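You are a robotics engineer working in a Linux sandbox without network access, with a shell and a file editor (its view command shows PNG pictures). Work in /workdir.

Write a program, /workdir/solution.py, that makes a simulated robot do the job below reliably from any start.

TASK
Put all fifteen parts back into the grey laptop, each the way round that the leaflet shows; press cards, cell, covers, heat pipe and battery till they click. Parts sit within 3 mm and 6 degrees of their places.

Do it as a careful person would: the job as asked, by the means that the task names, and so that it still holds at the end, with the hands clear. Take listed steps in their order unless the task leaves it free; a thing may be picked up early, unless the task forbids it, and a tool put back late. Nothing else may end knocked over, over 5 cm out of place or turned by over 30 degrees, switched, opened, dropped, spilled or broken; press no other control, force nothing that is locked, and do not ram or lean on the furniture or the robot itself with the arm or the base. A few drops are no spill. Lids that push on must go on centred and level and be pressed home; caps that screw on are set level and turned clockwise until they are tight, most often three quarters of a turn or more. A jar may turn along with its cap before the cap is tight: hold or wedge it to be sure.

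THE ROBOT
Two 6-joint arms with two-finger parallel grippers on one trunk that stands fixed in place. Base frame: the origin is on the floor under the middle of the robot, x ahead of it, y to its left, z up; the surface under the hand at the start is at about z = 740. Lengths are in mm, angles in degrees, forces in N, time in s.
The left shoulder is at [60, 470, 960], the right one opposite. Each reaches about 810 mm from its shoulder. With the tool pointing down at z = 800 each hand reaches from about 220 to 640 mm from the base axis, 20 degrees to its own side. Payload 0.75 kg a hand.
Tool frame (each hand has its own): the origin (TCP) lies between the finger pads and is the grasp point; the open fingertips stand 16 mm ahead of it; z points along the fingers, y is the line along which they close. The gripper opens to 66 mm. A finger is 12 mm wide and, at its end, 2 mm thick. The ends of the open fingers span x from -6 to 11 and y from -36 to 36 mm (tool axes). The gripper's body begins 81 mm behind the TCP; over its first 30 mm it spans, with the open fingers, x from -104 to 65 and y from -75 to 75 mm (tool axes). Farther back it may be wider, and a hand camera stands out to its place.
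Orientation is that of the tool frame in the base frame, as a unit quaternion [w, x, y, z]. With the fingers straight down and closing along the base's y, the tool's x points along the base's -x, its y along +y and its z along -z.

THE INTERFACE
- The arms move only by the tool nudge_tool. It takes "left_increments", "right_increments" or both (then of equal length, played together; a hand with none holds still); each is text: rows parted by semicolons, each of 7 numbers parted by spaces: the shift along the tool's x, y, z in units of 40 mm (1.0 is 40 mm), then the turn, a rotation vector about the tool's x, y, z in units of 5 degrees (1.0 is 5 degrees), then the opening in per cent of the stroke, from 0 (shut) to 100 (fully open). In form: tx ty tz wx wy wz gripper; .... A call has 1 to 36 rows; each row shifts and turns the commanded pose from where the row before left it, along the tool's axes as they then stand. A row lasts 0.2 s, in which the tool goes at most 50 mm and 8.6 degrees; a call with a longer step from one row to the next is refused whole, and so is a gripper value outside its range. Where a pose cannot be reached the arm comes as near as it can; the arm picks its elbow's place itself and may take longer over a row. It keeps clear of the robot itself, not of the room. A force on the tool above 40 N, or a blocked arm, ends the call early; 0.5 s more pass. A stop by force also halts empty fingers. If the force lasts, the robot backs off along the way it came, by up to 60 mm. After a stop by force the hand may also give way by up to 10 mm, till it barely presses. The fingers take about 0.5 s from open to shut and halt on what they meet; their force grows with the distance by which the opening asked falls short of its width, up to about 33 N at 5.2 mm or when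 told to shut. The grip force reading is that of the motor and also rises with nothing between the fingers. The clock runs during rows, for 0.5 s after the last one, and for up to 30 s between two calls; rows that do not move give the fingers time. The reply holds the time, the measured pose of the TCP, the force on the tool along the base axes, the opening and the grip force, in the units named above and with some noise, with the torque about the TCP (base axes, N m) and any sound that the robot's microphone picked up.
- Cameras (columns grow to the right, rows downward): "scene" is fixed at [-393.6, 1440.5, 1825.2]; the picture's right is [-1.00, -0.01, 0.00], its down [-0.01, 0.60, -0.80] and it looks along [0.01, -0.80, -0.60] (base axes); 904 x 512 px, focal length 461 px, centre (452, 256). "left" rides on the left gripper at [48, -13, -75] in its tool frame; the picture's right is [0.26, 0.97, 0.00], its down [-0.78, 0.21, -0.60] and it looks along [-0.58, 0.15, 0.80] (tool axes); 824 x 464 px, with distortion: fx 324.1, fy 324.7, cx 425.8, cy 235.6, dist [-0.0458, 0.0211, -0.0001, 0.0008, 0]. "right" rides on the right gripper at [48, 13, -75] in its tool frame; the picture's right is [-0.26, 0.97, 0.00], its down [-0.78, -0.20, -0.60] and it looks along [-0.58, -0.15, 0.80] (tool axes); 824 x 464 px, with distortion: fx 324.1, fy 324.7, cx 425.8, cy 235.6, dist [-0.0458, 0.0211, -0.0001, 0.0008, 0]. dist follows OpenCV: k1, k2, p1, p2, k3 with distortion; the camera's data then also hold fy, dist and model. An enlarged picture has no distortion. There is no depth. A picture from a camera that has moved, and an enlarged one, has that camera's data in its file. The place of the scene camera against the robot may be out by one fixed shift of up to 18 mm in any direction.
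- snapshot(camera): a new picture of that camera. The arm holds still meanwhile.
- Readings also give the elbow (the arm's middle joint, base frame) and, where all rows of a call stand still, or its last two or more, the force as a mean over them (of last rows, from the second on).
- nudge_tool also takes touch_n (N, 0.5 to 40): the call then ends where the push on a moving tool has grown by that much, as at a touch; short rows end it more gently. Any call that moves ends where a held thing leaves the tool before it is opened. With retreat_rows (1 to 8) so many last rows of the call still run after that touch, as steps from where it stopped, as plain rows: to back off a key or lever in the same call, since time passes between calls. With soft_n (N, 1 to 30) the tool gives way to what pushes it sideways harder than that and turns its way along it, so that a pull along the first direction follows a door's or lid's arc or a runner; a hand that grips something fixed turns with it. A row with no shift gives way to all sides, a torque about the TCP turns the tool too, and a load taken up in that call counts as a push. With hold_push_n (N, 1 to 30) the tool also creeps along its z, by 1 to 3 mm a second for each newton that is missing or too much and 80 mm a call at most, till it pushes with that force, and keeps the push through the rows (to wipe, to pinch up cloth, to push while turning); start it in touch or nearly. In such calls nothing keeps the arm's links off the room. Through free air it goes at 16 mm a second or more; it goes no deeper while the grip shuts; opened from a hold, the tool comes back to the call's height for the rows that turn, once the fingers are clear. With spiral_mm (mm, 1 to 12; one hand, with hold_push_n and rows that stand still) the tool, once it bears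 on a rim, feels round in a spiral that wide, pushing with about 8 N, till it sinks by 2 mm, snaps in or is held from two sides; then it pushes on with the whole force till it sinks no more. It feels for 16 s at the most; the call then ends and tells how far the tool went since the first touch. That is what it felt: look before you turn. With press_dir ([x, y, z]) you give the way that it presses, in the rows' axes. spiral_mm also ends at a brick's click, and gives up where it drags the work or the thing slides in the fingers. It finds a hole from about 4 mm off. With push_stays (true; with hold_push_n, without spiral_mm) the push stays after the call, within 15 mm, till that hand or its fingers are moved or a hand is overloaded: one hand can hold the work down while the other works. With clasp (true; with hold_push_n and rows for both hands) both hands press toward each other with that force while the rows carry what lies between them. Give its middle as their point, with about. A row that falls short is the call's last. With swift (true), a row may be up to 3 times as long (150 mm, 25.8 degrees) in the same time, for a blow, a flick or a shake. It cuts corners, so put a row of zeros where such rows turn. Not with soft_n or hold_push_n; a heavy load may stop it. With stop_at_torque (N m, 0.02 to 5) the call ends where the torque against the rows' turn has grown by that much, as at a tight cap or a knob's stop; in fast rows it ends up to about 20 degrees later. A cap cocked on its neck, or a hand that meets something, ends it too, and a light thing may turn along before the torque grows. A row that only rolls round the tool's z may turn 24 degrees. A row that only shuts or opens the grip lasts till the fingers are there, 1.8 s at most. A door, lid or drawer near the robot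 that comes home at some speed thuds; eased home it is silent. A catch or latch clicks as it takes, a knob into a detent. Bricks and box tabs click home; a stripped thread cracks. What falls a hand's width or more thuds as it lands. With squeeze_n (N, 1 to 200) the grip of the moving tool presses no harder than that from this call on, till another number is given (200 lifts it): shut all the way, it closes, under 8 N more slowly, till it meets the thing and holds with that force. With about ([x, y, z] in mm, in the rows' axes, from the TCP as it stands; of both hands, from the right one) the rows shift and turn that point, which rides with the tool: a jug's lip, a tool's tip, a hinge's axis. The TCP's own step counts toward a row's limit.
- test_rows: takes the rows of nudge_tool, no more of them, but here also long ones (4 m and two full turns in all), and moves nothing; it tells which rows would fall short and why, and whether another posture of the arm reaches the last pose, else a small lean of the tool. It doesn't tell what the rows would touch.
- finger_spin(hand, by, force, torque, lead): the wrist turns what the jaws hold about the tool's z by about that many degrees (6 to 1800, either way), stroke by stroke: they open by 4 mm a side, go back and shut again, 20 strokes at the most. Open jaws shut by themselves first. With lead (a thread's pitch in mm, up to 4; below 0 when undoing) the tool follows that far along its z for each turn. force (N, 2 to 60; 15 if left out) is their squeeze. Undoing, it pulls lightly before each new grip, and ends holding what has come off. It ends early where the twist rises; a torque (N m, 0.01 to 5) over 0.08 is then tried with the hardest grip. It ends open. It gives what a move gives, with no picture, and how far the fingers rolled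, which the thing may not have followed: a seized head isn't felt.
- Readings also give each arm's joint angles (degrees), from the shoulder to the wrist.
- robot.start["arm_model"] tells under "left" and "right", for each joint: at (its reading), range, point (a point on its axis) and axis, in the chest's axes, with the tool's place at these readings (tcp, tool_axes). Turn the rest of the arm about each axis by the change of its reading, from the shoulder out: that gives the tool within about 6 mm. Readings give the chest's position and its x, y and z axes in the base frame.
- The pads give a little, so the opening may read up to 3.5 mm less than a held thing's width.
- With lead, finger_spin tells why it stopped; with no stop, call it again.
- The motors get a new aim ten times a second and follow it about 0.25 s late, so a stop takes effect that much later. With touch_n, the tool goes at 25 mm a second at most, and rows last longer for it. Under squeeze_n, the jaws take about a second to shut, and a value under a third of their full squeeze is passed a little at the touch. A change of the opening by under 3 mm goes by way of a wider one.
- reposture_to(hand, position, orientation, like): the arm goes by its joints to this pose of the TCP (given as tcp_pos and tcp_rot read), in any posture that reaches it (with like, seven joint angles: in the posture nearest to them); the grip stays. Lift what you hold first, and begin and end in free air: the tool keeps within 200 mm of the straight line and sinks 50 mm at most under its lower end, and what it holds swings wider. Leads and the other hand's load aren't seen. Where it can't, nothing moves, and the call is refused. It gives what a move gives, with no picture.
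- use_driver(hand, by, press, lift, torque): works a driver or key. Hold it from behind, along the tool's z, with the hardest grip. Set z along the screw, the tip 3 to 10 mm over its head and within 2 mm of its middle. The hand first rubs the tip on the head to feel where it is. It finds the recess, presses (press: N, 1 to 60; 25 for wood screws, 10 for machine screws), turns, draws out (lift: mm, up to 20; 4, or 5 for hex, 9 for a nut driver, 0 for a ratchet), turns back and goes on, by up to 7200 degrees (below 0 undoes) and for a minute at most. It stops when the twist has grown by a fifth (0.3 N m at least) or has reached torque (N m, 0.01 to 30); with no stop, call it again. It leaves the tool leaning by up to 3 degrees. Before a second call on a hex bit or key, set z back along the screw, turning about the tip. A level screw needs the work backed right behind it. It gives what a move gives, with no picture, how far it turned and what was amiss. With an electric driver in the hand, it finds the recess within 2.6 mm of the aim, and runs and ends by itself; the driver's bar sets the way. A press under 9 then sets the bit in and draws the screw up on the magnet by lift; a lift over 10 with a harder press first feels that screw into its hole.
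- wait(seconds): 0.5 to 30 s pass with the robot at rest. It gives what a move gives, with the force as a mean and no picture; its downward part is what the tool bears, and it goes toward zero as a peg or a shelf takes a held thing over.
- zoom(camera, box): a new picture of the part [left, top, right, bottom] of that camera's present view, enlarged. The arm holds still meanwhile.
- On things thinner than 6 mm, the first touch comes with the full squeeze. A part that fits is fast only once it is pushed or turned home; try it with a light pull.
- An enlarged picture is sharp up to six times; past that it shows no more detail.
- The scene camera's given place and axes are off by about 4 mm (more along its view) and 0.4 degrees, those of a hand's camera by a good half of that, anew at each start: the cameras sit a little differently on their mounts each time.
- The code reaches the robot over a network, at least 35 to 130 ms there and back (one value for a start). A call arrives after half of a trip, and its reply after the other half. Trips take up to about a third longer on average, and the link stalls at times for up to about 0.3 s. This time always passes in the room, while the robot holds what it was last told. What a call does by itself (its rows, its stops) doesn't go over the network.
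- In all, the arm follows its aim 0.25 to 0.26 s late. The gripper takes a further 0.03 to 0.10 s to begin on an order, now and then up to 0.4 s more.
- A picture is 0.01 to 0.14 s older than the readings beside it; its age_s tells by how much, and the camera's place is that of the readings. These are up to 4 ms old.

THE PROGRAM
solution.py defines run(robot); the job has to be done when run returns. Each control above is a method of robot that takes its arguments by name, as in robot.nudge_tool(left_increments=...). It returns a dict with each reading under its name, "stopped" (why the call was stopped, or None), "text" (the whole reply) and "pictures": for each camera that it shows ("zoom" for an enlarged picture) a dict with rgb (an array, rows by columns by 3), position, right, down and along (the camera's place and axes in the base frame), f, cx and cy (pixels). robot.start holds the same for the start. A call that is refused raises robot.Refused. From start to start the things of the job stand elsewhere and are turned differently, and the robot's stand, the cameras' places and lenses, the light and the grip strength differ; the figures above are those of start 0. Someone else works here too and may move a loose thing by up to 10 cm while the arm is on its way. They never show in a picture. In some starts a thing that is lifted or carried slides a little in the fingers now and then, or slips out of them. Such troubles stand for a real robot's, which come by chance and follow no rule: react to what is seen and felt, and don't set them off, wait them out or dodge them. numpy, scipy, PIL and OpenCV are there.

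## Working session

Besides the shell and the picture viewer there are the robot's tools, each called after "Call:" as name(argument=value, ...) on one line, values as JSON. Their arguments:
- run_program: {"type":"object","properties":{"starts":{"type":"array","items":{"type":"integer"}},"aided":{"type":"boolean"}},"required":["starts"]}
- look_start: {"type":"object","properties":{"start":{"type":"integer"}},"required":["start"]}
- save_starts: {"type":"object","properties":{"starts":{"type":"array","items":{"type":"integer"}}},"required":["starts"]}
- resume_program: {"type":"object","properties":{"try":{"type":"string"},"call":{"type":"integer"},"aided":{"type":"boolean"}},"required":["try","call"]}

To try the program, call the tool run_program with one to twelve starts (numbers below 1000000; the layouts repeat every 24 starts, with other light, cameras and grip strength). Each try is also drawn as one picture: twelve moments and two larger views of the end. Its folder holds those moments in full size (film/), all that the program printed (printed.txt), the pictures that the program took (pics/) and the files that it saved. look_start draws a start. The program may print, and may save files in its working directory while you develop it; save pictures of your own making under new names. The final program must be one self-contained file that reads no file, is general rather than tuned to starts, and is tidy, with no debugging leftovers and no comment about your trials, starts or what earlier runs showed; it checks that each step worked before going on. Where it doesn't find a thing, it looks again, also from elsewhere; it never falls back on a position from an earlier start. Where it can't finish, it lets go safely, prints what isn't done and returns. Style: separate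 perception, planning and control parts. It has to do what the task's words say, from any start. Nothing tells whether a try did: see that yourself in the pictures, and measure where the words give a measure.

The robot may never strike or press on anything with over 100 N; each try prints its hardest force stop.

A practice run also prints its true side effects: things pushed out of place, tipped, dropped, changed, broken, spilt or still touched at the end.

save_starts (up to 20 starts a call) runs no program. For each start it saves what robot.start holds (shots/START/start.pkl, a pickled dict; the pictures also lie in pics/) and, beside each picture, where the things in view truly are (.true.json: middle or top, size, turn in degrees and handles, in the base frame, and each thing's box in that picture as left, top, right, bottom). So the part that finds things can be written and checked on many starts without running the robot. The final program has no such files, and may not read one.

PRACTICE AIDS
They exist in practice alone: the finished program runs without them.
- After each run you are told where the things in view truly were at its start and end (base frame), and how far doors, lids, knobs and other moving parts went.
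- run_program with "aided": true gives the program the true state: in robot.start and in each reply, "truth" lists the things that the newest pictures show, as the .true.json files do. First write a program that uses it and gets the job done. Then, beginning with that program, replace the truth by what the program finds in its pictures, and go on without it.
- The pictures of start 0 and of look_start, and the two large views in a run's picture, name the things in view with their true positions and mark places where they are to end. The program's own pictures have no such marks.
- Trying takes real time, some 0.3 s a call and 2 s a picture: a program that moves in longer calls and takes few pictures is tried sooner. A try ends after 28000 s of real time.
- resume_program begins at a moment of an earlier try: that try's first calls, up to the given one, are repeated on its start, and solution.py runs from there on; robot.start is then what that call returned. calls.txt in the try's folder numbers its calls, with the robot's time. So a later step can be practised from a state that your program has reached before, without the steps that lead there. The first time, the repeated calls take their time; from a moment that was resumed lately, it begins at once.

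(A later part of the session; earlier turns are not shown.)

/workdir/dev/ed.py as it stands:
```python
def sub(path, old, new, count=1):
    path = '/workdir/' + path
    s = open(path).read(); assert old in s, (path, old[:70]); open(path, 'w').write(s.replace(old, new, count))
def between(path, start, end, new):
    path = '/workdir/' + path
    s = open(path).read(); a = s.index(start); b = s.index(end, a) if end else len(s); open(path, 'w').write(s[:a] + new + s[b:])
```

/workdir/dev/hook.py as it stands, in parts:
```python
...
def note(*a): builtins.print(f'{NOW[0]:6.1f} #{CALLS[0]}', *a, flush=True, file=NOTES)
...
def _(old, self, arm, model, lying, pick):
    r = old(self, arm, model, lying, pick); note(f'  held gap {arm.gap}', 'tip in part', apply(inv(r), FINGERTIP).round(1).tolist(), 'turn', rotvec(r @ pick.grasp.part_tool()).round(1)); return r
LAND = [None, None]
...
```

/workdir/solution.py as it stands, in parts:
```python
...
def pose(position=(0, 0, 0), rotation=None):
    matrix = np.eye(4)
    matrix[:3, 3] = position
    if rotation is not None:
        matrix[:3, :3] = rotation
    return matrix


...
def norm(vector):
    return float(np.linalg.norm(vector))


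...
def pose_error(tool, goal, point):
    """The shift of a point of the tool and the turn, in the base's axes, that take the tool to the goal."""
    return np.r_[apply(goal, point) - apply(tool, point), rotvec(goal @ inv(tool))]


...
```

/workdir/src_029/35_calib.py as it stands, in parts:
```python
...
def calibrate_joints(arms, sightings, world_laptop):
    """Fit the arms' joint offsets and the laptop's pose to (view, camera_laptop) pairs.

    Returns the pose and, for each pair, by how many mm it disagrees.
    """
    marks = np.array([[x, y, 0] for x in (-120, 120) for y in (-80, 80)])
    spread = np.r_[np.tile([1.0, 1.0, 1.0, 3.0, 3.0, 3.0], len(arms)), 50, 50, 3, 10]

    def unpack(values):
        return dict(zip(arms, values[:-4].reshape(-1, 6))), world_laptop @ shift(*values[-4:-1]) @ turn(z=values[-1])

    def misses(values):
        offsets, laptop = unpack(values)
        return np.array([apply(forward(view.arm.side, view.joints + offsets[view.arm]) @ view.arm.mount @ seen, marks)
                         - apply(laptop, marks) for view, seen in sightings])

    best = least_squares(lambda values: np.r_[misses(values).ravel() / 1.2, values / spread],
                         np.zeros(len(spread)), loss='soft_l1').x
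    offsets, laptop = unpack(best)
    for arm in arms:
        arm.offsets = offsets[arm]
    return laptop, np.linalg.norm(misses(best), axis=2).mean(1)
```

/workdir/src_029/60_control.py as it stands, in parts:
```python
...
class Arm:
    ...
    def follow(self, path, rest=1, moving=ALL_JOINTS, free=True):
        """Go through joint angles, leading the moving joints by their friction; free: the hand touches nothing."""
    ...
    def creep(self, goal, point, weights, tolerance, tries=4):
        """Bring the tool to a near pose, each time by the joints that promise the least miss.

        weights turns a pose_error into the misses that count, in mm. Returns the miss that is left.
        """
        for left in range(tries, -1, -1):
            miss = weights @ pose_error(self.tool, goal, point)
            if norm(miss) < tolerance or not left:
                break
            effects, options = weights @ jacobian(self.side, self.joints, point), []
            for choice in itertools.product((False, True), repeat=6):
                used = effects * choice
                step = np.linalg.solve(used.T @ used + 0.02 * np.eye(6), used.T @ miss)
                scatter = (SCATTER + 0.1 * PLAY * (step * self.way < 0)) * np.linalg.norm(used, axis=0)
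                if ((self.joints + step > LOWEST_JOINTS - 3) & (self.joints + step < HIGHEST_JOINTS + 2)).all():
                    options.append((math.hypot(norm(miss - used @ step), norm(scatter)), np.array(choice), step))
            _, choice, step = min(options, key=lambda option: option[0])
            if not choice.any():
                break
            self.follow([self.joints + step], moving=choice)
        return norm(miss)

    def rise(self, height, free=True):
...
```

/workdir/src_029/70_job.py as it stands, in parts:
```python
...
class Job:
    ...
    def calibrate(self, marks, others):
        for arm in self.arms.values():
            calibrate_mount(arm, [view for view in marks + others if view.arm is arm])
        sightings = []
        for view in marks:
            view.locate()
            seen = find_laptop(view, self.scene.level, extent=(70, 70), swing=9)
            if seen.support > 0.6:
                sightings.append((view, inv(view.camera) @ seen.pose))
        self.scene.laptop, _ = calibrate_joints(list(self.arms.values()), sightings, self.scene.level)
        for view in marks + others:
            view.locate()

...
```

```bash
cd /workdir && cat src/50_plan.py; sed -n 1,252p src/55_grasp.py
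```

```text
# ---------------------------------------------------------------- planning: postures and paths

PLATFORM_FRONT, PLATFORM_TOP, BASE_RADIUS = 174.0, 855.0, 100.0    # the robot's own body, with the room it keeps
# Points on the gripper's body, the block opposite its camera, the camera and the wrist, in the tool's frame.
GRIPPER = np.array([[x, y, z] for xs, ys, zs in (
    ((-35, -2, 30), np.linspace(-75, 75, 11), (-81, -111)), ((-104, -85, -60), (-24, -8, 8, 24), (-81, -125)),
    ((50, 70), np.linspace(-38, 38, 6), (-72, -125)), ((-45, 45), (-45, 45), (-200,)))
    for x in xs for y in ys for z in zs], float)
FINGER_SKIN = np.array([[x, y, 15.2 - back] for back in (0, 2, 5, 10, 20, 35) for y in (0, 1.5 + 0.38 * back)
                        for x in np.linspace(-0.9 - 0.32 * back, 9.1 + 0.21 * back, 5)])
FINGERTIP = FINGER_BLADE[[2, 0]]    # the two corners of a tip, the second on the camera's side
CARRYING_ROOM = 16.0
OVERSHOOT = 12.0    # how much higher a long move is aimed, since it may end too low
FOLD = np.array([0, -0.5, 1, 0, -0.5, 0])    # the change of the joints that draws the hand in


def leeway(q):
    """How far each joint is from its nearer limit."""
    return np.minimum(q - LOWEST_JOINTS, HIGHEST_JOINTS - q)


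def strain(side, tools):
    """What poses of the tool cost the arm; infinite where it cannot take them or those just above them."""
    room = np.minimum(leeway(inverse(side, tools)), leeway(inverse(side, shift(z=25) @ tools)))
    costs = ((1 - room / 12).clip(0) + 3 * (1 - room / 2).clip(0)).sum(-1)
    return np.where(room.min(-1) < 0, math.inf, costs)


def body_room(points):
    """How far a set of points stays from the robot's own body."""
    platform = np.maximum(points[..., 0] - PLATFORM_FRONT, points[..., 2] - PLATFORM_TOP)
    return np.minimum(platform, stretch(points) - BASE_RADIUS).min(-1)


def pose_error(tool, goal, point):
    """The shift of a point of the tool and the turn, in the base's axes, that take the tool to the goal."""
    return np.r_[apply(goal, point) - apply(tool, point), rotvec(goal @ inv(tool))]


def jacobian(side, q, point):
    tool = forward(side, q)
    return np.array([pose_error(tool, forward(side, q + 0.01 * axis), point) for axis in np.eye(6)]).T / 0.01


def nearest_posture(side, tool, near, point):
    """The posture for a pose of the tool; at the arm's limits the tool leans so that the point still gets there."""
    q = inverse(side, tool)
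    if leeway(q).min() >= 0 and abs(q[5] - near[5]) < 120:
        return q
    return least_squares(lambda q: pose_error(forward(side, q), tool, point) * [1, 1, 1, 0.2, 0.2, 0.6],
                         np.clip(near, LOWEST_JOINTS, HIGHEST_JOINTS), bounds=(LOWEST_JOINTS, HIGHEST_JOINTS)).x


def bearing(side, point):
    """The direction from an arm's shoulder to a point."""
    return math.degrees(math.atan2(point[1] - SHOULDER[side][1], point[0] - SHOULDER[side][0]))


def stretch(points):
    """How far points are from the nearer shoulder, seen from above."""
    return np.min([np.linalg.norm((points - shoulder)[..., :2], axis=-1) for shoulder in SHOULDER.values()], axis=0)


def viewpoint(side, mount, target, distance, heading):
    """A posture that shows target in the part of the picture above the fingers, from as steeply as it can."""
    upright = facing(heading, 16.0) @ shift(*-apply(mount, distance * np.array([0, -0.33, 0.94])))
    outward = bearing(side, target)
    for lean in (0, -10, 10, -20, 20, -30, -40):
        tool = shift(*target) @ turn(z=outward) @ turn(y=lean) @ turn(z=-outward) @ upright
        q = inverse(side, tool)
        if leeway(q).min() >= 0 and stretch(apply(tool, GRIPPER)).min() > BASE_RADIUS + 10:
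            return q
    return None


def spaced(side, start, end, step):
    """Joint angles from start (left out) to end, so close that the tool goes step mm at most between them."""
    for count in itertools.count(1):
        path = np.linspace(start, end, count + 1)
        tools = [forward(side, q) for q in path]
        moves = (inv(a) @ b for a, b in zip(tools, tools[1:]))
        if all(norm(move[:3, 3]) <= step and norm(rotvec(move)) <= step * 0.18 for move in moves):
            return list(path[1:])


def raised(side, q, height):
    """The posture with the hand so much higher, by the shoulder alone."""
    reach = norm(forward(side, q)[:2, 3] - SHOULDER[side][:2])
    return q - np.eye(6)[1] * np.degrees(height / reach)


class Relief:
    """The heights of everything that the hands could meet, on a millimetre grid."""
    CORNER, CELLS = np.array([0, -850]), np.array([1100, 1700])

    def __init__(self, scene, without=None):
        self.heights = np.full(self.CELLS[::-1], TABLE, np.float32)
        self.firm = np.zeros(self.CELLS[::-1], np.uint8)    # where a part could be laid on top
        posts = LAPTOP_RIM + [post for bay in BAYS for post in bay.guides]
        shapes = [(apply(scene.level, prism.corners()), 1) for prism in scene.laptop_prisms()]
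        shapes += [(apply(scene.level, post.corners()), 0) for post in posts]
        shapes += [(apply(part.pose, prism.corners()), 0) for part in scene.loose + scene.boards
                   if part is not without for prism in part.model.prisms]
        shapes += [(apply(first.pose, first.model.prisms[0].corners() * [0.7, 0.7, 0]), 0) for first in scene.stands
                   if not (without and overlap(first, without))]
        shapes += [(corners, 0) for corners in scene.surroundings()]
        for corners, firm in sorted(shapes, key=lambda shape: shape[0][:, 2].max()):
            paint(self.heights, corners[:, :2] - self.CORNER, float(corners[:, 2].max()))
            paint(self.firm, corners[:, :2] - self.CORNER, firm)
        self.near = cv2.dilate(self.heights, np.ones((3, 3)))
        self.around = np.maximum(cv2.dilate(self.heights, np.ones((17, 17))), PEDESTAL)
        self.around[:, :int(PLATFORM_FRONT - self.CORNER[0])] = PLATFORM_TOP
        for x, y, z in SHOULDER.values():
            paint(self.around, disc(x, y, BASE_RADIUS, 0, 0, GREY).outline - self.CORNER, z + 100)

    def under(self, grid, points):
        cells = np.clip(np.round(points[..., :2]).astype(int) - self.CORNER, 0, self.CELLS - 1)
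        return grid[cells[..., 1], cells[..., 0]]

    def room(self, heights, points):
        return (points[..., 2] - self.under(heights, points)).min(-1)

    def finger_room(self, tools, opening):
        return self.room(self.near, apply_each(tools, np.vstack(finger_pieces(opening, [FINGER_SKIN]))))

    def crowding(self, tools, opening, width=None):
        """What it costs to have the hand at poses and to shut it there to a width; infinite if it hits something."""
        gripper = apply_each(tools, GRIPPER)
        fingers, body = self.finger_room(tools, opening), self.room(self.around, gripper)
        costs = (0.8 - fingers).clip(0) + 6 * (-1 - fingers).clip(0) + (9 - body).clip(0) / 3
        costs += (16 - body_room(gripper)).clip(0) / 4
        if width:
            shutting = np.minimum(self.finger_room(tools, width + 1), self.finger_room(tools, (width + opening) / 2))
            costs += 8 * (np.minimum(fingers, 0.5) - shutting - 0.5).clip(0)
        return np.where((fingers < -2.5) | (body < 3), math.inf, costs)

    def reach_costs(self, side, tools, opening, width=None):
        """Strain and crowding together, for many poses of the tool."""
        costs = strain(side, tools)
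        costs[costs < math.inf] += self.crowding(tools[costs < math.inf], opening, width)
        return costs


def route(side, start, end, relief, load, step):
    """A low path between two postures that keeps the hand and its load (points in the tool's frame) clear."""
    points, plain = np.vstack([GRIPPER, load]), np.array([start] + spaced(side, start, end, step))
    arch = np.sin(np.linspace(0, np.pi, len(plain))).clip(0) ** 0.6
    options = []
    for fold in (0, 12, 25, 45, -15):
        path = np.clip(plain + fold * arch[:, None] * FOLD, LOWEST_JOINTS, HIGHEST_JOINTS)
        lifts = np.zeros(len(path))
        for k, q in enumerate(path):
            while lifts[k] < 400 and relief.room(
                    relief.around, apply(forward(side, raised(side, q, lifts[k])), points)) < CARRYING_ROOM:
                lifts[k] += 4 + lifts[k] / 10
        lifts = np.max([np.r_[lifts[1:], 0], lifts, np.r_[0, lifts[:-1]]], axis=0)
        lifts = np.minimum(np.maximum.accumulate(lifts), np.maximum.accumulate(lifts[::-1])[::-1])
        options.append((lifts.max() + abs(fold), [raised(side, q, lift) for q, lift in zip(path, lifts)]))
        if lifts.max() < 25:
            break
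    return [raised(side, q, OVERSHOOT) for q in min(options, key=lambda option: option[0])[1] + [end]]

# ---------------------------------------------------------------- planning: grasps

PITCHES = (-33, -27, -21, -14, -7, 0, 7, 14, 21, 27, 32, 35, 37.5)
JAW_MARGIN = 4.5
TIPPINGS = (0, 5, 10, 15, 20, 25, 30, 35)
STOPOVER_COST = 6.0    # of setting a part down in the laptop, to take it with the other hand or another grasp
DRAG = 40.0            # how far a part that cannot be gripped is drawn over the table
OVERTURN = 106.0       # how far a part that lies face down is tipped before it is let go
HANG = 42.0            # how much of it must then hang below the fingertips to reach the table
EASY_REACH = 690.0     # the stretch up to which the bays are easy to fill


@dataclass(eq=False)
class Grasp:
    hold: Hold
    spot: np.ndarray    # between the fingertips, in the part's frame, with x along the sides that are held
    lean: np.ndarray    # the tool's pose in that spot's frame
    cost: float

    @functools.cache
    def part_tool(self, spin=0):
        """The tool's pose in the part's frame, with the jaws askew by spin."""
        return self.spot @ (turn(x=spin) if self.hold.rolls else turn(z=spin)) @ self.lean


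@dataclass
class Pick:
    cost: float
    side: str = None
    grasp: Grasp = None
    spin: float = 0

    @property
    def part_tool(self):
        return self.grasp.part_tool(self.spin)


@dataclass
class Put:
    cost: float
    lying: np.ndarray = None      # the part's pose in the laptop's frame
    standing: np.ndarray = None   # and its pose as it is let go, which may be tipped on an edge
    final: bool = False


def deviation(model, wanted, found):
    """How far a part is from a pose: sideways and upward (mm), and turned and tilted (degrees)."""
    error = inv(wanted) @ found
    turned = abs(wrap(yaw_of(error), model.period)) if model.period else 0.0
    return norm(error[:2, 3]), error[2, 3], turned, tilt_of(error)


def corners_of(model):
    return np.vstack([prism.corners() for prism in model.prisms])


def cheapest(options):
    return min(options, key=lambda option: option.cost)


def touching(heading, pitch, roll=0.0):
    """The tool with the lowest part of its fingertips on the origin."""
    lean = facing(heading, pitch) @ turn(x=roll)
    corners = apply(lean, FINGERTIP)
    share = np.clip(0.5 - pitch / 70, 0, 1)
    x, y, _ = (1 - share) * corners[0] + share * corners[1]
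    return shift(-x, -y, -corners[:, 2].min()) @ lean


def slanting_grasps(model):
    """The ways to hold a part that is to be turned over: aslant and near one end."""
    for hold, flip, pitch in itertools.product(model.holds, (0, 180), PITCHES[-6:]):
        half = model.size[hold.heading != 0] / 2
        for offset in np.unique(np.clip([0, HANG - half], 0, half - 7 if model.period else 0)):
            yield Grasp(hold, shift(z=hold.height) @ turn(z=hold.heading + flip) @ shift(x=-offset), touching(0, pitch),
                        hold.cost + ((pitch - 37) / 8) ** 2 + max(HANG - half - offset, 0) / 6)


@functools.cache
def grasps_of(model):
    """The ways to hold a part; a thick one can also be held near its top."""
    if model.upright:
        return list(slanting_grasps(model))
    return [Grasp(hold, shift(*hold.middle, hold.height + higher) @ turn(z=hold.heading) @ shift(x=offset),
                  touching(flip, pitch),
                  hold.cost + ((pitch - 16) / 22) ** 2 + 3 * abs(offset) / model.radius + 2 * higher)
            for hold in model.holds for flip in (0, 180) for pitch in PITCHES
            for offset in np.unique(np.linspace(-hold.span, hold.span, 5))
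            for higher in ((0, 2) if hold.height > 0 else (0,))]


def spins_for(model, hold):
    """The angles by which the jaws may stand askew; they turn the part straight as they shut."""
    if model.period == 0:
        return range(0, 360, 30)
    if hold.rolls:
        return 0, *range(-30, -9, 5), *range(10, 31, 5)
    if model is HEAT_PIPE or hold.width > 55:
        return (0,)
    return (0, -12, 12, -24, 24) if hold.width < 45 else (0, -12, 12)


def jaws_for(hold, skew=0.0):
    """The opening with which to come down round a part."""
    skew *= not hold.rolls
    return min(hold.width / math.cos(math.radians(skew)) + 2 * JAW_MARGIN + abs(skew) / 3, STROKE)


def tipped(model, lying, angle):
    """A part's pose in the laptop when it stands on its near edge, tipped toward the robot."""
    way = math.copysign(1, lying[1, 1])
    edge = shift(y=-way * model.prisms[0].outline[:, 1].max())
    return lying @ edge @ turn(x=way * angle) @ inv(edge)


@functools.cache
def footprint(model):
    xs, ys = (np.linspace(-size / 2, size / 2, size // 2) for size in model.size[:2])
    return np.array(list(itertools.product(xs, ys, [0])))


class Errand:
    """The planner for bringing one part to its bay, directly or by way of a stopover."""

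    def __init__(self, scene, part, bay):
        self.laptop, self.part, self.model, self.bay = scene.level, part, part.model, bay
        self.relief = Relief(scene, without=part)
        self.cradled = tilt_of(part.pose) < LEANING and any(
            first.model is part.model and norm((first.pose - part.pose)[:2, 3]) < 15 for first in scene.stands)
        foot = apply(part.pose, footprint(self.model))
        sunk = np.median(self.relief.under(self.relief.heights, foot) - foot[:, 2])
        grounded = not (self.cradled or tilt_of(part.pose) > LEANING or scene.in_laptop(part.pose[:3, 3]))
        self.start = shift(z=sunk if grounded else max(sunk, 0)) @ part.pose
        seats = [bay.seat @ turn(z=spin) for spin in np.arange(0, 360, self.model.period or 90)]
        self.finals = [Put(angle / 2, seat, tipped(self.model, seat, angle), True)
                       for angle in TIPPINGS for seat in seats]

    def choose(self, puts, side, part_tool, width):
        """The best of some puts for a hand that holds the part so."""
        if not puts:
            return Put(math.inf)
        tools = self.laptop @ np.array([put.standing for put in puts]) @ part_tool
        costs = self.relief.reach_costs(side, tools, width + 3) + [put.cost for put in puts]
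        return replace(puts[costs.argmin()], cost=costs.min())

    def resting(self, place):
        """The put that lets the part lie over a place in the laptop, the dearer the less steadily; or None."""
        relief, foot = self.relief, footprint(self.model)
        points = apply(self.laptop @ place, foot)
        heights = relief.under(relief.heights, points)
        bearing_points = heights > heights.max() - 0.5
        if not relief.under(relief.firm, points[bearing_points]).all():
            return None
        border = relief.under(relief.near, apply(self.laptop @ place, foot * (1 + 3 / np.array(self.model.size))))
        margin = cv2.pointPolygonTest(cv2.convexHull(foot[bearing_points, :2].astype(np.float32)), (0, 0), True)
        if border.max() > heights.max() + 0.5 or margin < 7:
            return None
        lying = shift(z=heights.max() - LAPTOP_LEVEL) @ place
        return Put(STOPOVER_COST + max(0, min(*self.model.size[:2], 36) / 2 - margin), lying, lying)

    def finishes(self):
        """The picks from which the part could go straight into its bay, cheapest first."""
        picks = []
        for side, grasp in itertools.product(SHOULDER, grasps_of(self.model)):
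            put = self.choose(self.finals, side, grasp.part_tool(), grasp.hold.width)
            picks.append(Pick(grasp.cost + put.cost, side, grasp))
        return sorted((pick for pick in picks if pick.cost < math.inf), key=lambda pick: pick.cost)

    def stopovers(self):
        """Where the part could be set down, with the cost of going on from there."""
        spins, half_turn = [turn(z=yaw) for yaw in range(0, 180, 15)], turn(z=180)
        places = [shift(x, y) @ spin for x in range(-140, 141, 10) for y in range(-85, 86, 15) for spin in spins]
        puts = list(filter(None, map(self.resting, places)))
        puts += [Put(put.cost, put.lying @ half_turn, put.lying @ half_turn) for put in puts]
        if not puts or not self.finishes:
            return []
        lyings = self.laptop @ np.array([put.lying for put in puts])
        onward = np.min([pick.cost + self.taking(pick.side, lyings @ pick.grasp.part_tool(spin), pick.grasp.hold, spin)
                         for pick in self.finishes[:50] for spin in spins_for(self.model, pick.grasp.hold)], axis=0)
        return [replace(put, cost=put.cost + cost) for cost, put in zip(onward, puts) if cost < math.inf]

    def best_put(self, side, part_tool, width, limit=math.inf):
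        """Where a hand should bring the part that it holds so; what costs more than limit is of no interest."""
        best = Put(0) if self.model.upright else self.choose(self.finals, side, part_tool, width)
        limit = min(limit, best.cost)
        if limit <= STOPOVER_COST:
            return best
        stopovers = [put for put in self.stopovers if put.cost < limit]
        return cheapest([best, self.choose(stopovers, side, part_tool, width)])

    def skew(self, spin):
        return spin if self.model.period else 0.0

    def taking(self, side, tools, hold, spin):
        """What it costs to take the part by a hold with the tool at these poses."""
        costs = self.relief.reach_costs(side, tools, jaws_for(hold, self.skew(spin)), hold.width)
        return costs + abs(self.skew(spin)) * np.clip(self.model.radius, 40, 100) / 200

    def picks(self, side, hold, spin):
        """The picks by one hand at a hold, with what each costs at the part's present place."""
        grasps = [grasp for grasp in grasps_of(self.model) if grasp.hold is hold]
        costs = self.taking(side, self.start @ np.array([grasp.part_tool(spin) for grasp in grasps]), hold, spin)
        return [Pick(grasp.cost + cost, side, grasp, spin) for grasp, cost in zip(grasps, costs) if cost < math.inf]

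    def best_pick(self, tried):
        """The hand and grasp with which to take the part: askew if need be, and unlike the picks already tried."""
        picks = [pick for side in SHOULDER for hold in self.model.holds for spin in spins_for(self.model, hold)
                 for pick in self.picks(side, hold, spin)]
        for pick, old in itertools.product(picks, tried):
            if pick.side == old.side and pick.grasp.hold is old.grasp.hold:
                pick.cost += 1.5 * math.exp(-norm(pick.part_tool[:3, 3] - old.part_tool[:3, 3]) / 8)
        best, weighed = Pick(math.inf), set()
        for pick in sorted(picks, key=lambda pick: pick.cost):
            if pick.cost < best.cost and (pick.side, pick.grasp) not in weighed:
                weighed.add((pick.side, pick.grasp))
                put = self.best_put(pick.side, pick.grasp.part_tool(), pick.grasp.hold.width, best.cost - pick.cost)
                pick.cost += put.cost
                best = cheapest([best, pick])
        return best

    def badly_placed(self, pick, bearable):
        """Whether the part could be drawn away from a place that adds more than is bearable to the best pick's cost."""
        return (pick.cost > bearable and not self.cradled and bool(self.finishes)
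                and pick.cost > self.finishes[0].cost + bearable)

    def crowding(self, pick, wider=0.0):
        opening = min(jaws_for(pick.grasp.hold, self.skew(pick.spin)) + wider, STROKE)
        return self.relief.crowding(self.start @ pick.part_tool, opening, pick.grasp.hold.width)

    def standoff(self, laptop_tool, width):
        """How far above a pose in the laptop's frame the fingertips would meet something."""
        return -self.relief.finger_room(self.laptop @ laptop_tool, width)

    def way_home(self):
        """The shift over the table that would bring the part to its bay, or None if it lies turned against it."""
        seat = self.laptop @ self.bay.seat
        turned = self.model.upright or deviation(self.model, seat, self.part.pose)[2] >= 8
        return None if turned else shift(*(seat - self.part.pose)[:2, 3])

    def near_home(self, within):
        return self.way_home() is not None and norm(self.way_home()[:3, 3]) < within

    def widest_jaws(self, pick):
        """The opening with which to come down round the part: wider than needed where there is room."""
        wider = 0
        while wider < 6 and abs(self.crowding(pick, wider + 4) - self.crowding(pick)) < 0.1:
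            wider += 2
        return min(jaws_for(pick.grasp.hold, self.skew(pick.spin)) + wider, STROKE)
```

```bash
cd /workdir && sed -n 272,360p src/55_grasp.py; grep -n "creep(" src/*.py | cut -c1-150; grep -n "calibrate_joints\|creep" dev/hook.py dev/lib.py | cut -c1-220
```

```text
# ---------------------------------------------------------------- planning: pressing and dragging

@dataclass
class Touch:
    cost: float
    side: str
    part_tool: np.ndarray
    move: np.ndarray    # the shift over the table that the hand is to make in touch


@functools.cache
def leans():
    """The poses of the tool with its shut fingertips on the origin, and what each costs."""
    angles = list(itertools.product(range(0, 360, 15), (-45, -39) + PITCHES, (0, -15, 15, -28, 28, -40, 40)))
    return (np.array([touching(*angle) for angle in angles]),
            np.array([((pitch - 12) / 15) ** 2 + (roll / 15) ** 2 for _, pitch, roll in angles]))


def touch_spots(model, way):
    """Where a fingertip may bear on a part, as (cost, point): on its top, or behind it to push a thick one far."""
    half = np.array(model.size[:2]) / 2
    a, b = np.minimum(0.6 * half, 16)
    tops = [(x, y, max(prism.high for prism in model.prisms
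                       if cv2.pointPolygonTest(prism.outline.astype(np.float32), (x, y), True) > -4))
            for x, y in ((0, 0), (-a, 0), (a, 0), (0, -b), (0, b))]
    spots = [(3 * (top is not tops[0]), top) for top in tops if top[2] > tops[0][2] - 1.5]
    if tops[0][2] > 7 and norm(way) > DRAG / 2:
        spots.append((-5, (*-way / np.abs(way / (half + 6)).max(), 2)))
    return spots


def best_touch(errand, arm, move=np.eye(4)):
    """How to bear on a part with shut fingertips, if possible with the arm that is there."""
    poses, lean_costs = leans()
    spots, options = touch_spots(errand.model, (move[:3, 3] @ errand.start[:3, :3])[:2]), []
    for side, (cost, spot) in itertools.product(SHOULDER, spots):
        tools = shift(*apply(errand.start, spot)) @ poses
        turns = np.degrees(np.arccos(np.clip((tools[:, :3, :3] * arm.tool[:3, :3]).sum((1, 2)) / 2 - 0.5, -1, 1)))
        costs = cost + lean_costs + (turns / 60 if side == arm.side else 4) + np.maximum(*(
            errand.relief.reach_costs(side, shift(z=1) @ poses, 0) for poses in (tools, move @ tools)))
        options.append(Touch(costs.min(), side, inv(errand.start) @ tools[costs.argmin()], move))
    return cheapest(options)


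def best_drag(errand, arm, need):
    """How to draw a part by a fingertip into its bay, or toward the middle of the arms' reach; or None.

    The greater the need (the cost of gripping the part where it lies), the more may stand in its way.
    """
    relief, foot = errand.relief, apply(errand.start, footprint(errand.model))

    def hindrance(move):
        swept = np.vstack([foot + share * move[:3, 3] for share in (0.3, 0.6, 1)])
        return 25 * max(0, -relief.room(relief.heights, swept) - 1)

    def awkwardness(move):
        middle = apply(move, errand.start[:3, 3])
        return abs(stretch(middle) - 450) + 3 * max(0, 320 - middle[0]) + hindrance(move)

    moves = [shift(*apply(turn(z=angle), [DRAG, 0, 0])) for angle in range(0, 360, 20)]
    moves = [errand.way_home()] if errand.near_home(20) else [move for move in moves if hindrance(move) < need]
    touches = (best_touch(errand, arm, move) for move in sorted(moves, key=awkwardness)[:3])
    return next((touch for touch in touches if touch.cost < math.inf), None)


def best_haul(scene):
    """How to draw the laptop nearer by its rim, under 4 cm from its first place; None if there is no need."""
    seats = apply(scene.level, [bay.seat[:3, 3] for bay in BAYS])
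    others = np.vstack([np.empty((0, 3))] + [apply(part.pose, footprint(part.model)) for part in scene.loose])
    clear, back = np.array(LAPTOP.size[:2]) / 2 + 3, shift(*(scene.first_place - scene.level)[:2, 3])
    moves = [shift(x, y) @ back for x in (0, -15, -25) for y in range(-28, 29, 7)]
    moves = [move for move in moves if (np.abs(apply(inv(move @ scene.level), others)[:, :2]) > clear).any(1).all()]
    move = min(moves, key=lambda move: stretch(apply(move, seats)).max(), default=np.eye(4))
    if stretch(seats).max() < max(EASY_REACH, stretch(apply(move, seats)).max() + 8):
        return None
    relief, grasps, options = Relief(scene), grasps_of(LAPTOP), []
    tools = scene.level @ np.array([grasp.part_tool() for grasp in grasps])
    off_line = np.abs(np.cross(tools[:, :3, 3] - scene.level[:3, 3], move[:3, 3])[:, 2]) / max(norm(move[:3, 3]), 1)
    for side in SHOULDER:
        costs = relief.reach_costs(side, shift(z=2) @ tools, jaws_for(LAPTOP.holds[0])) + strain(side, move @ tools)
        costs += off_line / 25 + [grasp.cost for grasp in grasps]
        options.append(Touch(costs.min(), side, grasps[costs.argmin()].part_tool(), move))
    return cheapest(options) if cheapest(options).cost < math.inf else None
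src/60_control.py:114:    def creep(self, goal, point, weights, tolerance, tries=4):
src/70_job.py:192:        arm.creep(above @ lying @ part_tool, TIP, weighing(0.25, 0.4, 0.3), 1.5)
src/70_job.py:195:        arm.creep(lying @ part_tool, TIP, weighing(2, 0.4, 0.3), 2.0, 3)
src/70_job.py:231:            arm.creep(forward(arm.side, hovering()), held[:3, 3], weights, 0.6, 8)
src/70_job.py:295:        arm.creep(forward(arm.side, over), TIP, weighing(0.5, 0.1, 0.1), 1.5)
src/70_job.py:340:                arm.creep(shift(z=18) @ tool, TIP, weighing(0.25, 0.4, 0.3), 1.5)
src/70_job.py:342:                arm.creep(tool, TIP, weighing(1, 0.3, 0.3), 2.0, 2)
dev/hook.py:56:@wrapped(G, 'calibrate_joints')
dev/hook.py:59:@wrapped(Arm, 'creep')
dev/hook.py:62:    note('    creep', CALLS[0] - c, e.round(1), '->', pose_error(self.tool, goal, point).round(1), f'{r:.1f}'); return r
dev/lib.py:47:    lap, miss = calibrate_joints(list(arms.values()), S, shift(*lap[:2, 3], 750) @ turn(z=yaw_of(lap)))
```

```bash
cd /workdir && export OMP_NUM_THREADS=1 && sed -n 54,63p dev/hook.py | cut -c1-260 && python - <<'E'
exec(open('/workdir/dev/ed.py').read())
sub('src/35_calib.py', '''    """Fit the arms' joint offsets and the laptop's pose to (view, camera_laptop) pairs.

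    Returns the pose and, for each pair, by how many mm it disagrees.
    """
''', '''    """Fit the arms' joint offsets and the laptop's pose to (view, camera_laptop) pairs; returns that pose."""
''')
sub('src/35_calib.py', "    return laptop, np.linalg.norm(misses(best), axis=2).mean(1)\n", "    return laptop\n")
sub('src/70_job.py', "self.scene.laptop, _ = calibrate_joints", "self.scene.laptop = calibrate_joints")
sub('src/60_control.py', " that count, in mm. Returns the miss that is left.\n", " that count, in mm.\n")
sub('src/60_control.py', """        for left in range(tries, -1, -1):
            miss = weights @ pose_error(self.tool, goal, point)
            if norm(miss) < tolerance or not left:
                break
""", """        for _ in range(tries):
            miss = weights @ pose_error(self.tool, goal, point)
            if norm(miss) < tolerance:
                return
""")
sub('src/60_control.py', """            if not choice.any():
                break
            self.follow([self.joints + step], moving=choice)
        return norm(miss)
""", """            if not choice.any():
                return
            self.follow([self.joints + step], moving=choice)
""")
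E
dev/mk.sh && python dev/lint.py; awk 'length>120' solution.py | wc -l; python -c "import solution"; diff solution.py dev/solution_029.py
```

```text
    before = list(self.loose); r = old(self, views, models, **k)
    if models and views: note(k or '', '  discover', [v.number for v in views], len(models), [(p.model.name, *p.pose[:2, 3].round().astype(int).tolist(), round(yaw_of(p.pose))) for p in self.loose if p not in before], 'missing', [m.name for m in self.wanted()]
@wrapped(G, 'calibrate_joints')
def _(old, arms, *a):
    r = old(arms, *a); note('calibrated', r[0][:3, 3], r[1], [arm.offsets for arm in arms]); return r
@wrapped(Arm, 'creep')
def _(old, self, goal, point, *a):
    c, e = CALLS[0], pose_error(self.tool, goal, point); r = old(self, goal, point, *a)
    note('    creep', CALLS[0] - c, e.round(1), '->', pose_error(self.tool, goal, point).round(1), f'{r:.1f}'); return r
@wrapped(Errand, 'best_pick')
2079 solution.py
unused local low strip
unused local high strip
unused local colour strip
unused local out strip
unused local x corner_guides
unused local y corner_guides
unused local half_x corner_guides
unused local half_y corner_guides
unused local length corner_guides
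unused local top corner_guides
unused local gap finger_pieces
unused local offsets misses
unused local laptop misses
unused local reach search
unused local spread search
unused local guess search
unused local guess identify
unused local self surroundings
unused local kind parts
unused local self wanted
unused local point jacobian
unused local tool jacobian
unused local points stretch
unused local side spaced
unused local without __init__
unused local seats __init__
unused local spins stopovers
unused local half_turn stopovers
unused local lyings stopovers
unused local need best_drag
unused local move hindrance
unused local others best_haul
unused local clear best_haul
unused local back best_haul
unused local percent send
unused local force stroke
unused local lead stroke
unused local upper beneath
unused local self back_off
unused local self measure
unused local self let_go
unused {'run', 'BLUE'}
unknown attrs set()
long lines []
0
655c655,658
<     """Fit the arms' joint offsets and the laptop's pose to (view, camera_laptop) pairs; returns that pose."""
---
>     """Fit the arms' joint offsets and the laptop's pose to (view, camera_laptop) pairs.
> 
>     Returns the pose and, for each pair, by how many mm it disagrees.
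>     """
672c675
<     return laptop
---
>     return laptop, np.linalg.norm(misses(best), axis=2).mean(1)
1560c1563
<         weights turns a pose_error into the misses that count, in mm.
---
>         weights turns a pose_error into the misses that count, in mm. Returns the miss that is left.
1562c1565
<         for _ in range(tries):
---
>         for left in range(tries, -1, -1):
1564,1565c1567,1568
<             if norm(miss) < tolerance:
<                 return
---
>             if norm(miss) < tolerance or not left:
>                 break
1575c1578
<                 return
---
>                 break
1576a1580
>         return norm(miss)
1742c1746
<         self.scene.laptop = calibrate_joints(list(self.arms.values()), sightings, self.scene.level)
---
>         self.scene.laptop, _ = calibrate_joints(list(self.arms.values()), sightings, self.scene.level)
```

```bash
cd /workdir && python - <<'E'
exec(open('/workdir/dev/ed.py').read())
sub('dev/hook.py', "note('calibrated', r[0][:3, 3], r[1], [arm", "note('calibrated', r[:3, 3], [arm")
sub('dev/hook.py', ".round(1), f'{r:.1f}'); return r", ".round(1)); return r")
E
cp -r src src_030; cp solution.py dev/solution_030.py; tail -3 solution.py
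```

```text
        print(f'withdrawing: {trouble}')
    left = [bay.model.name for bay in BAYS if job.scene is None or bay not in job.scene.seated]
    print('not fitted: ' + ', '.join(left) if left else 'all fifteen parts are fitted')
```

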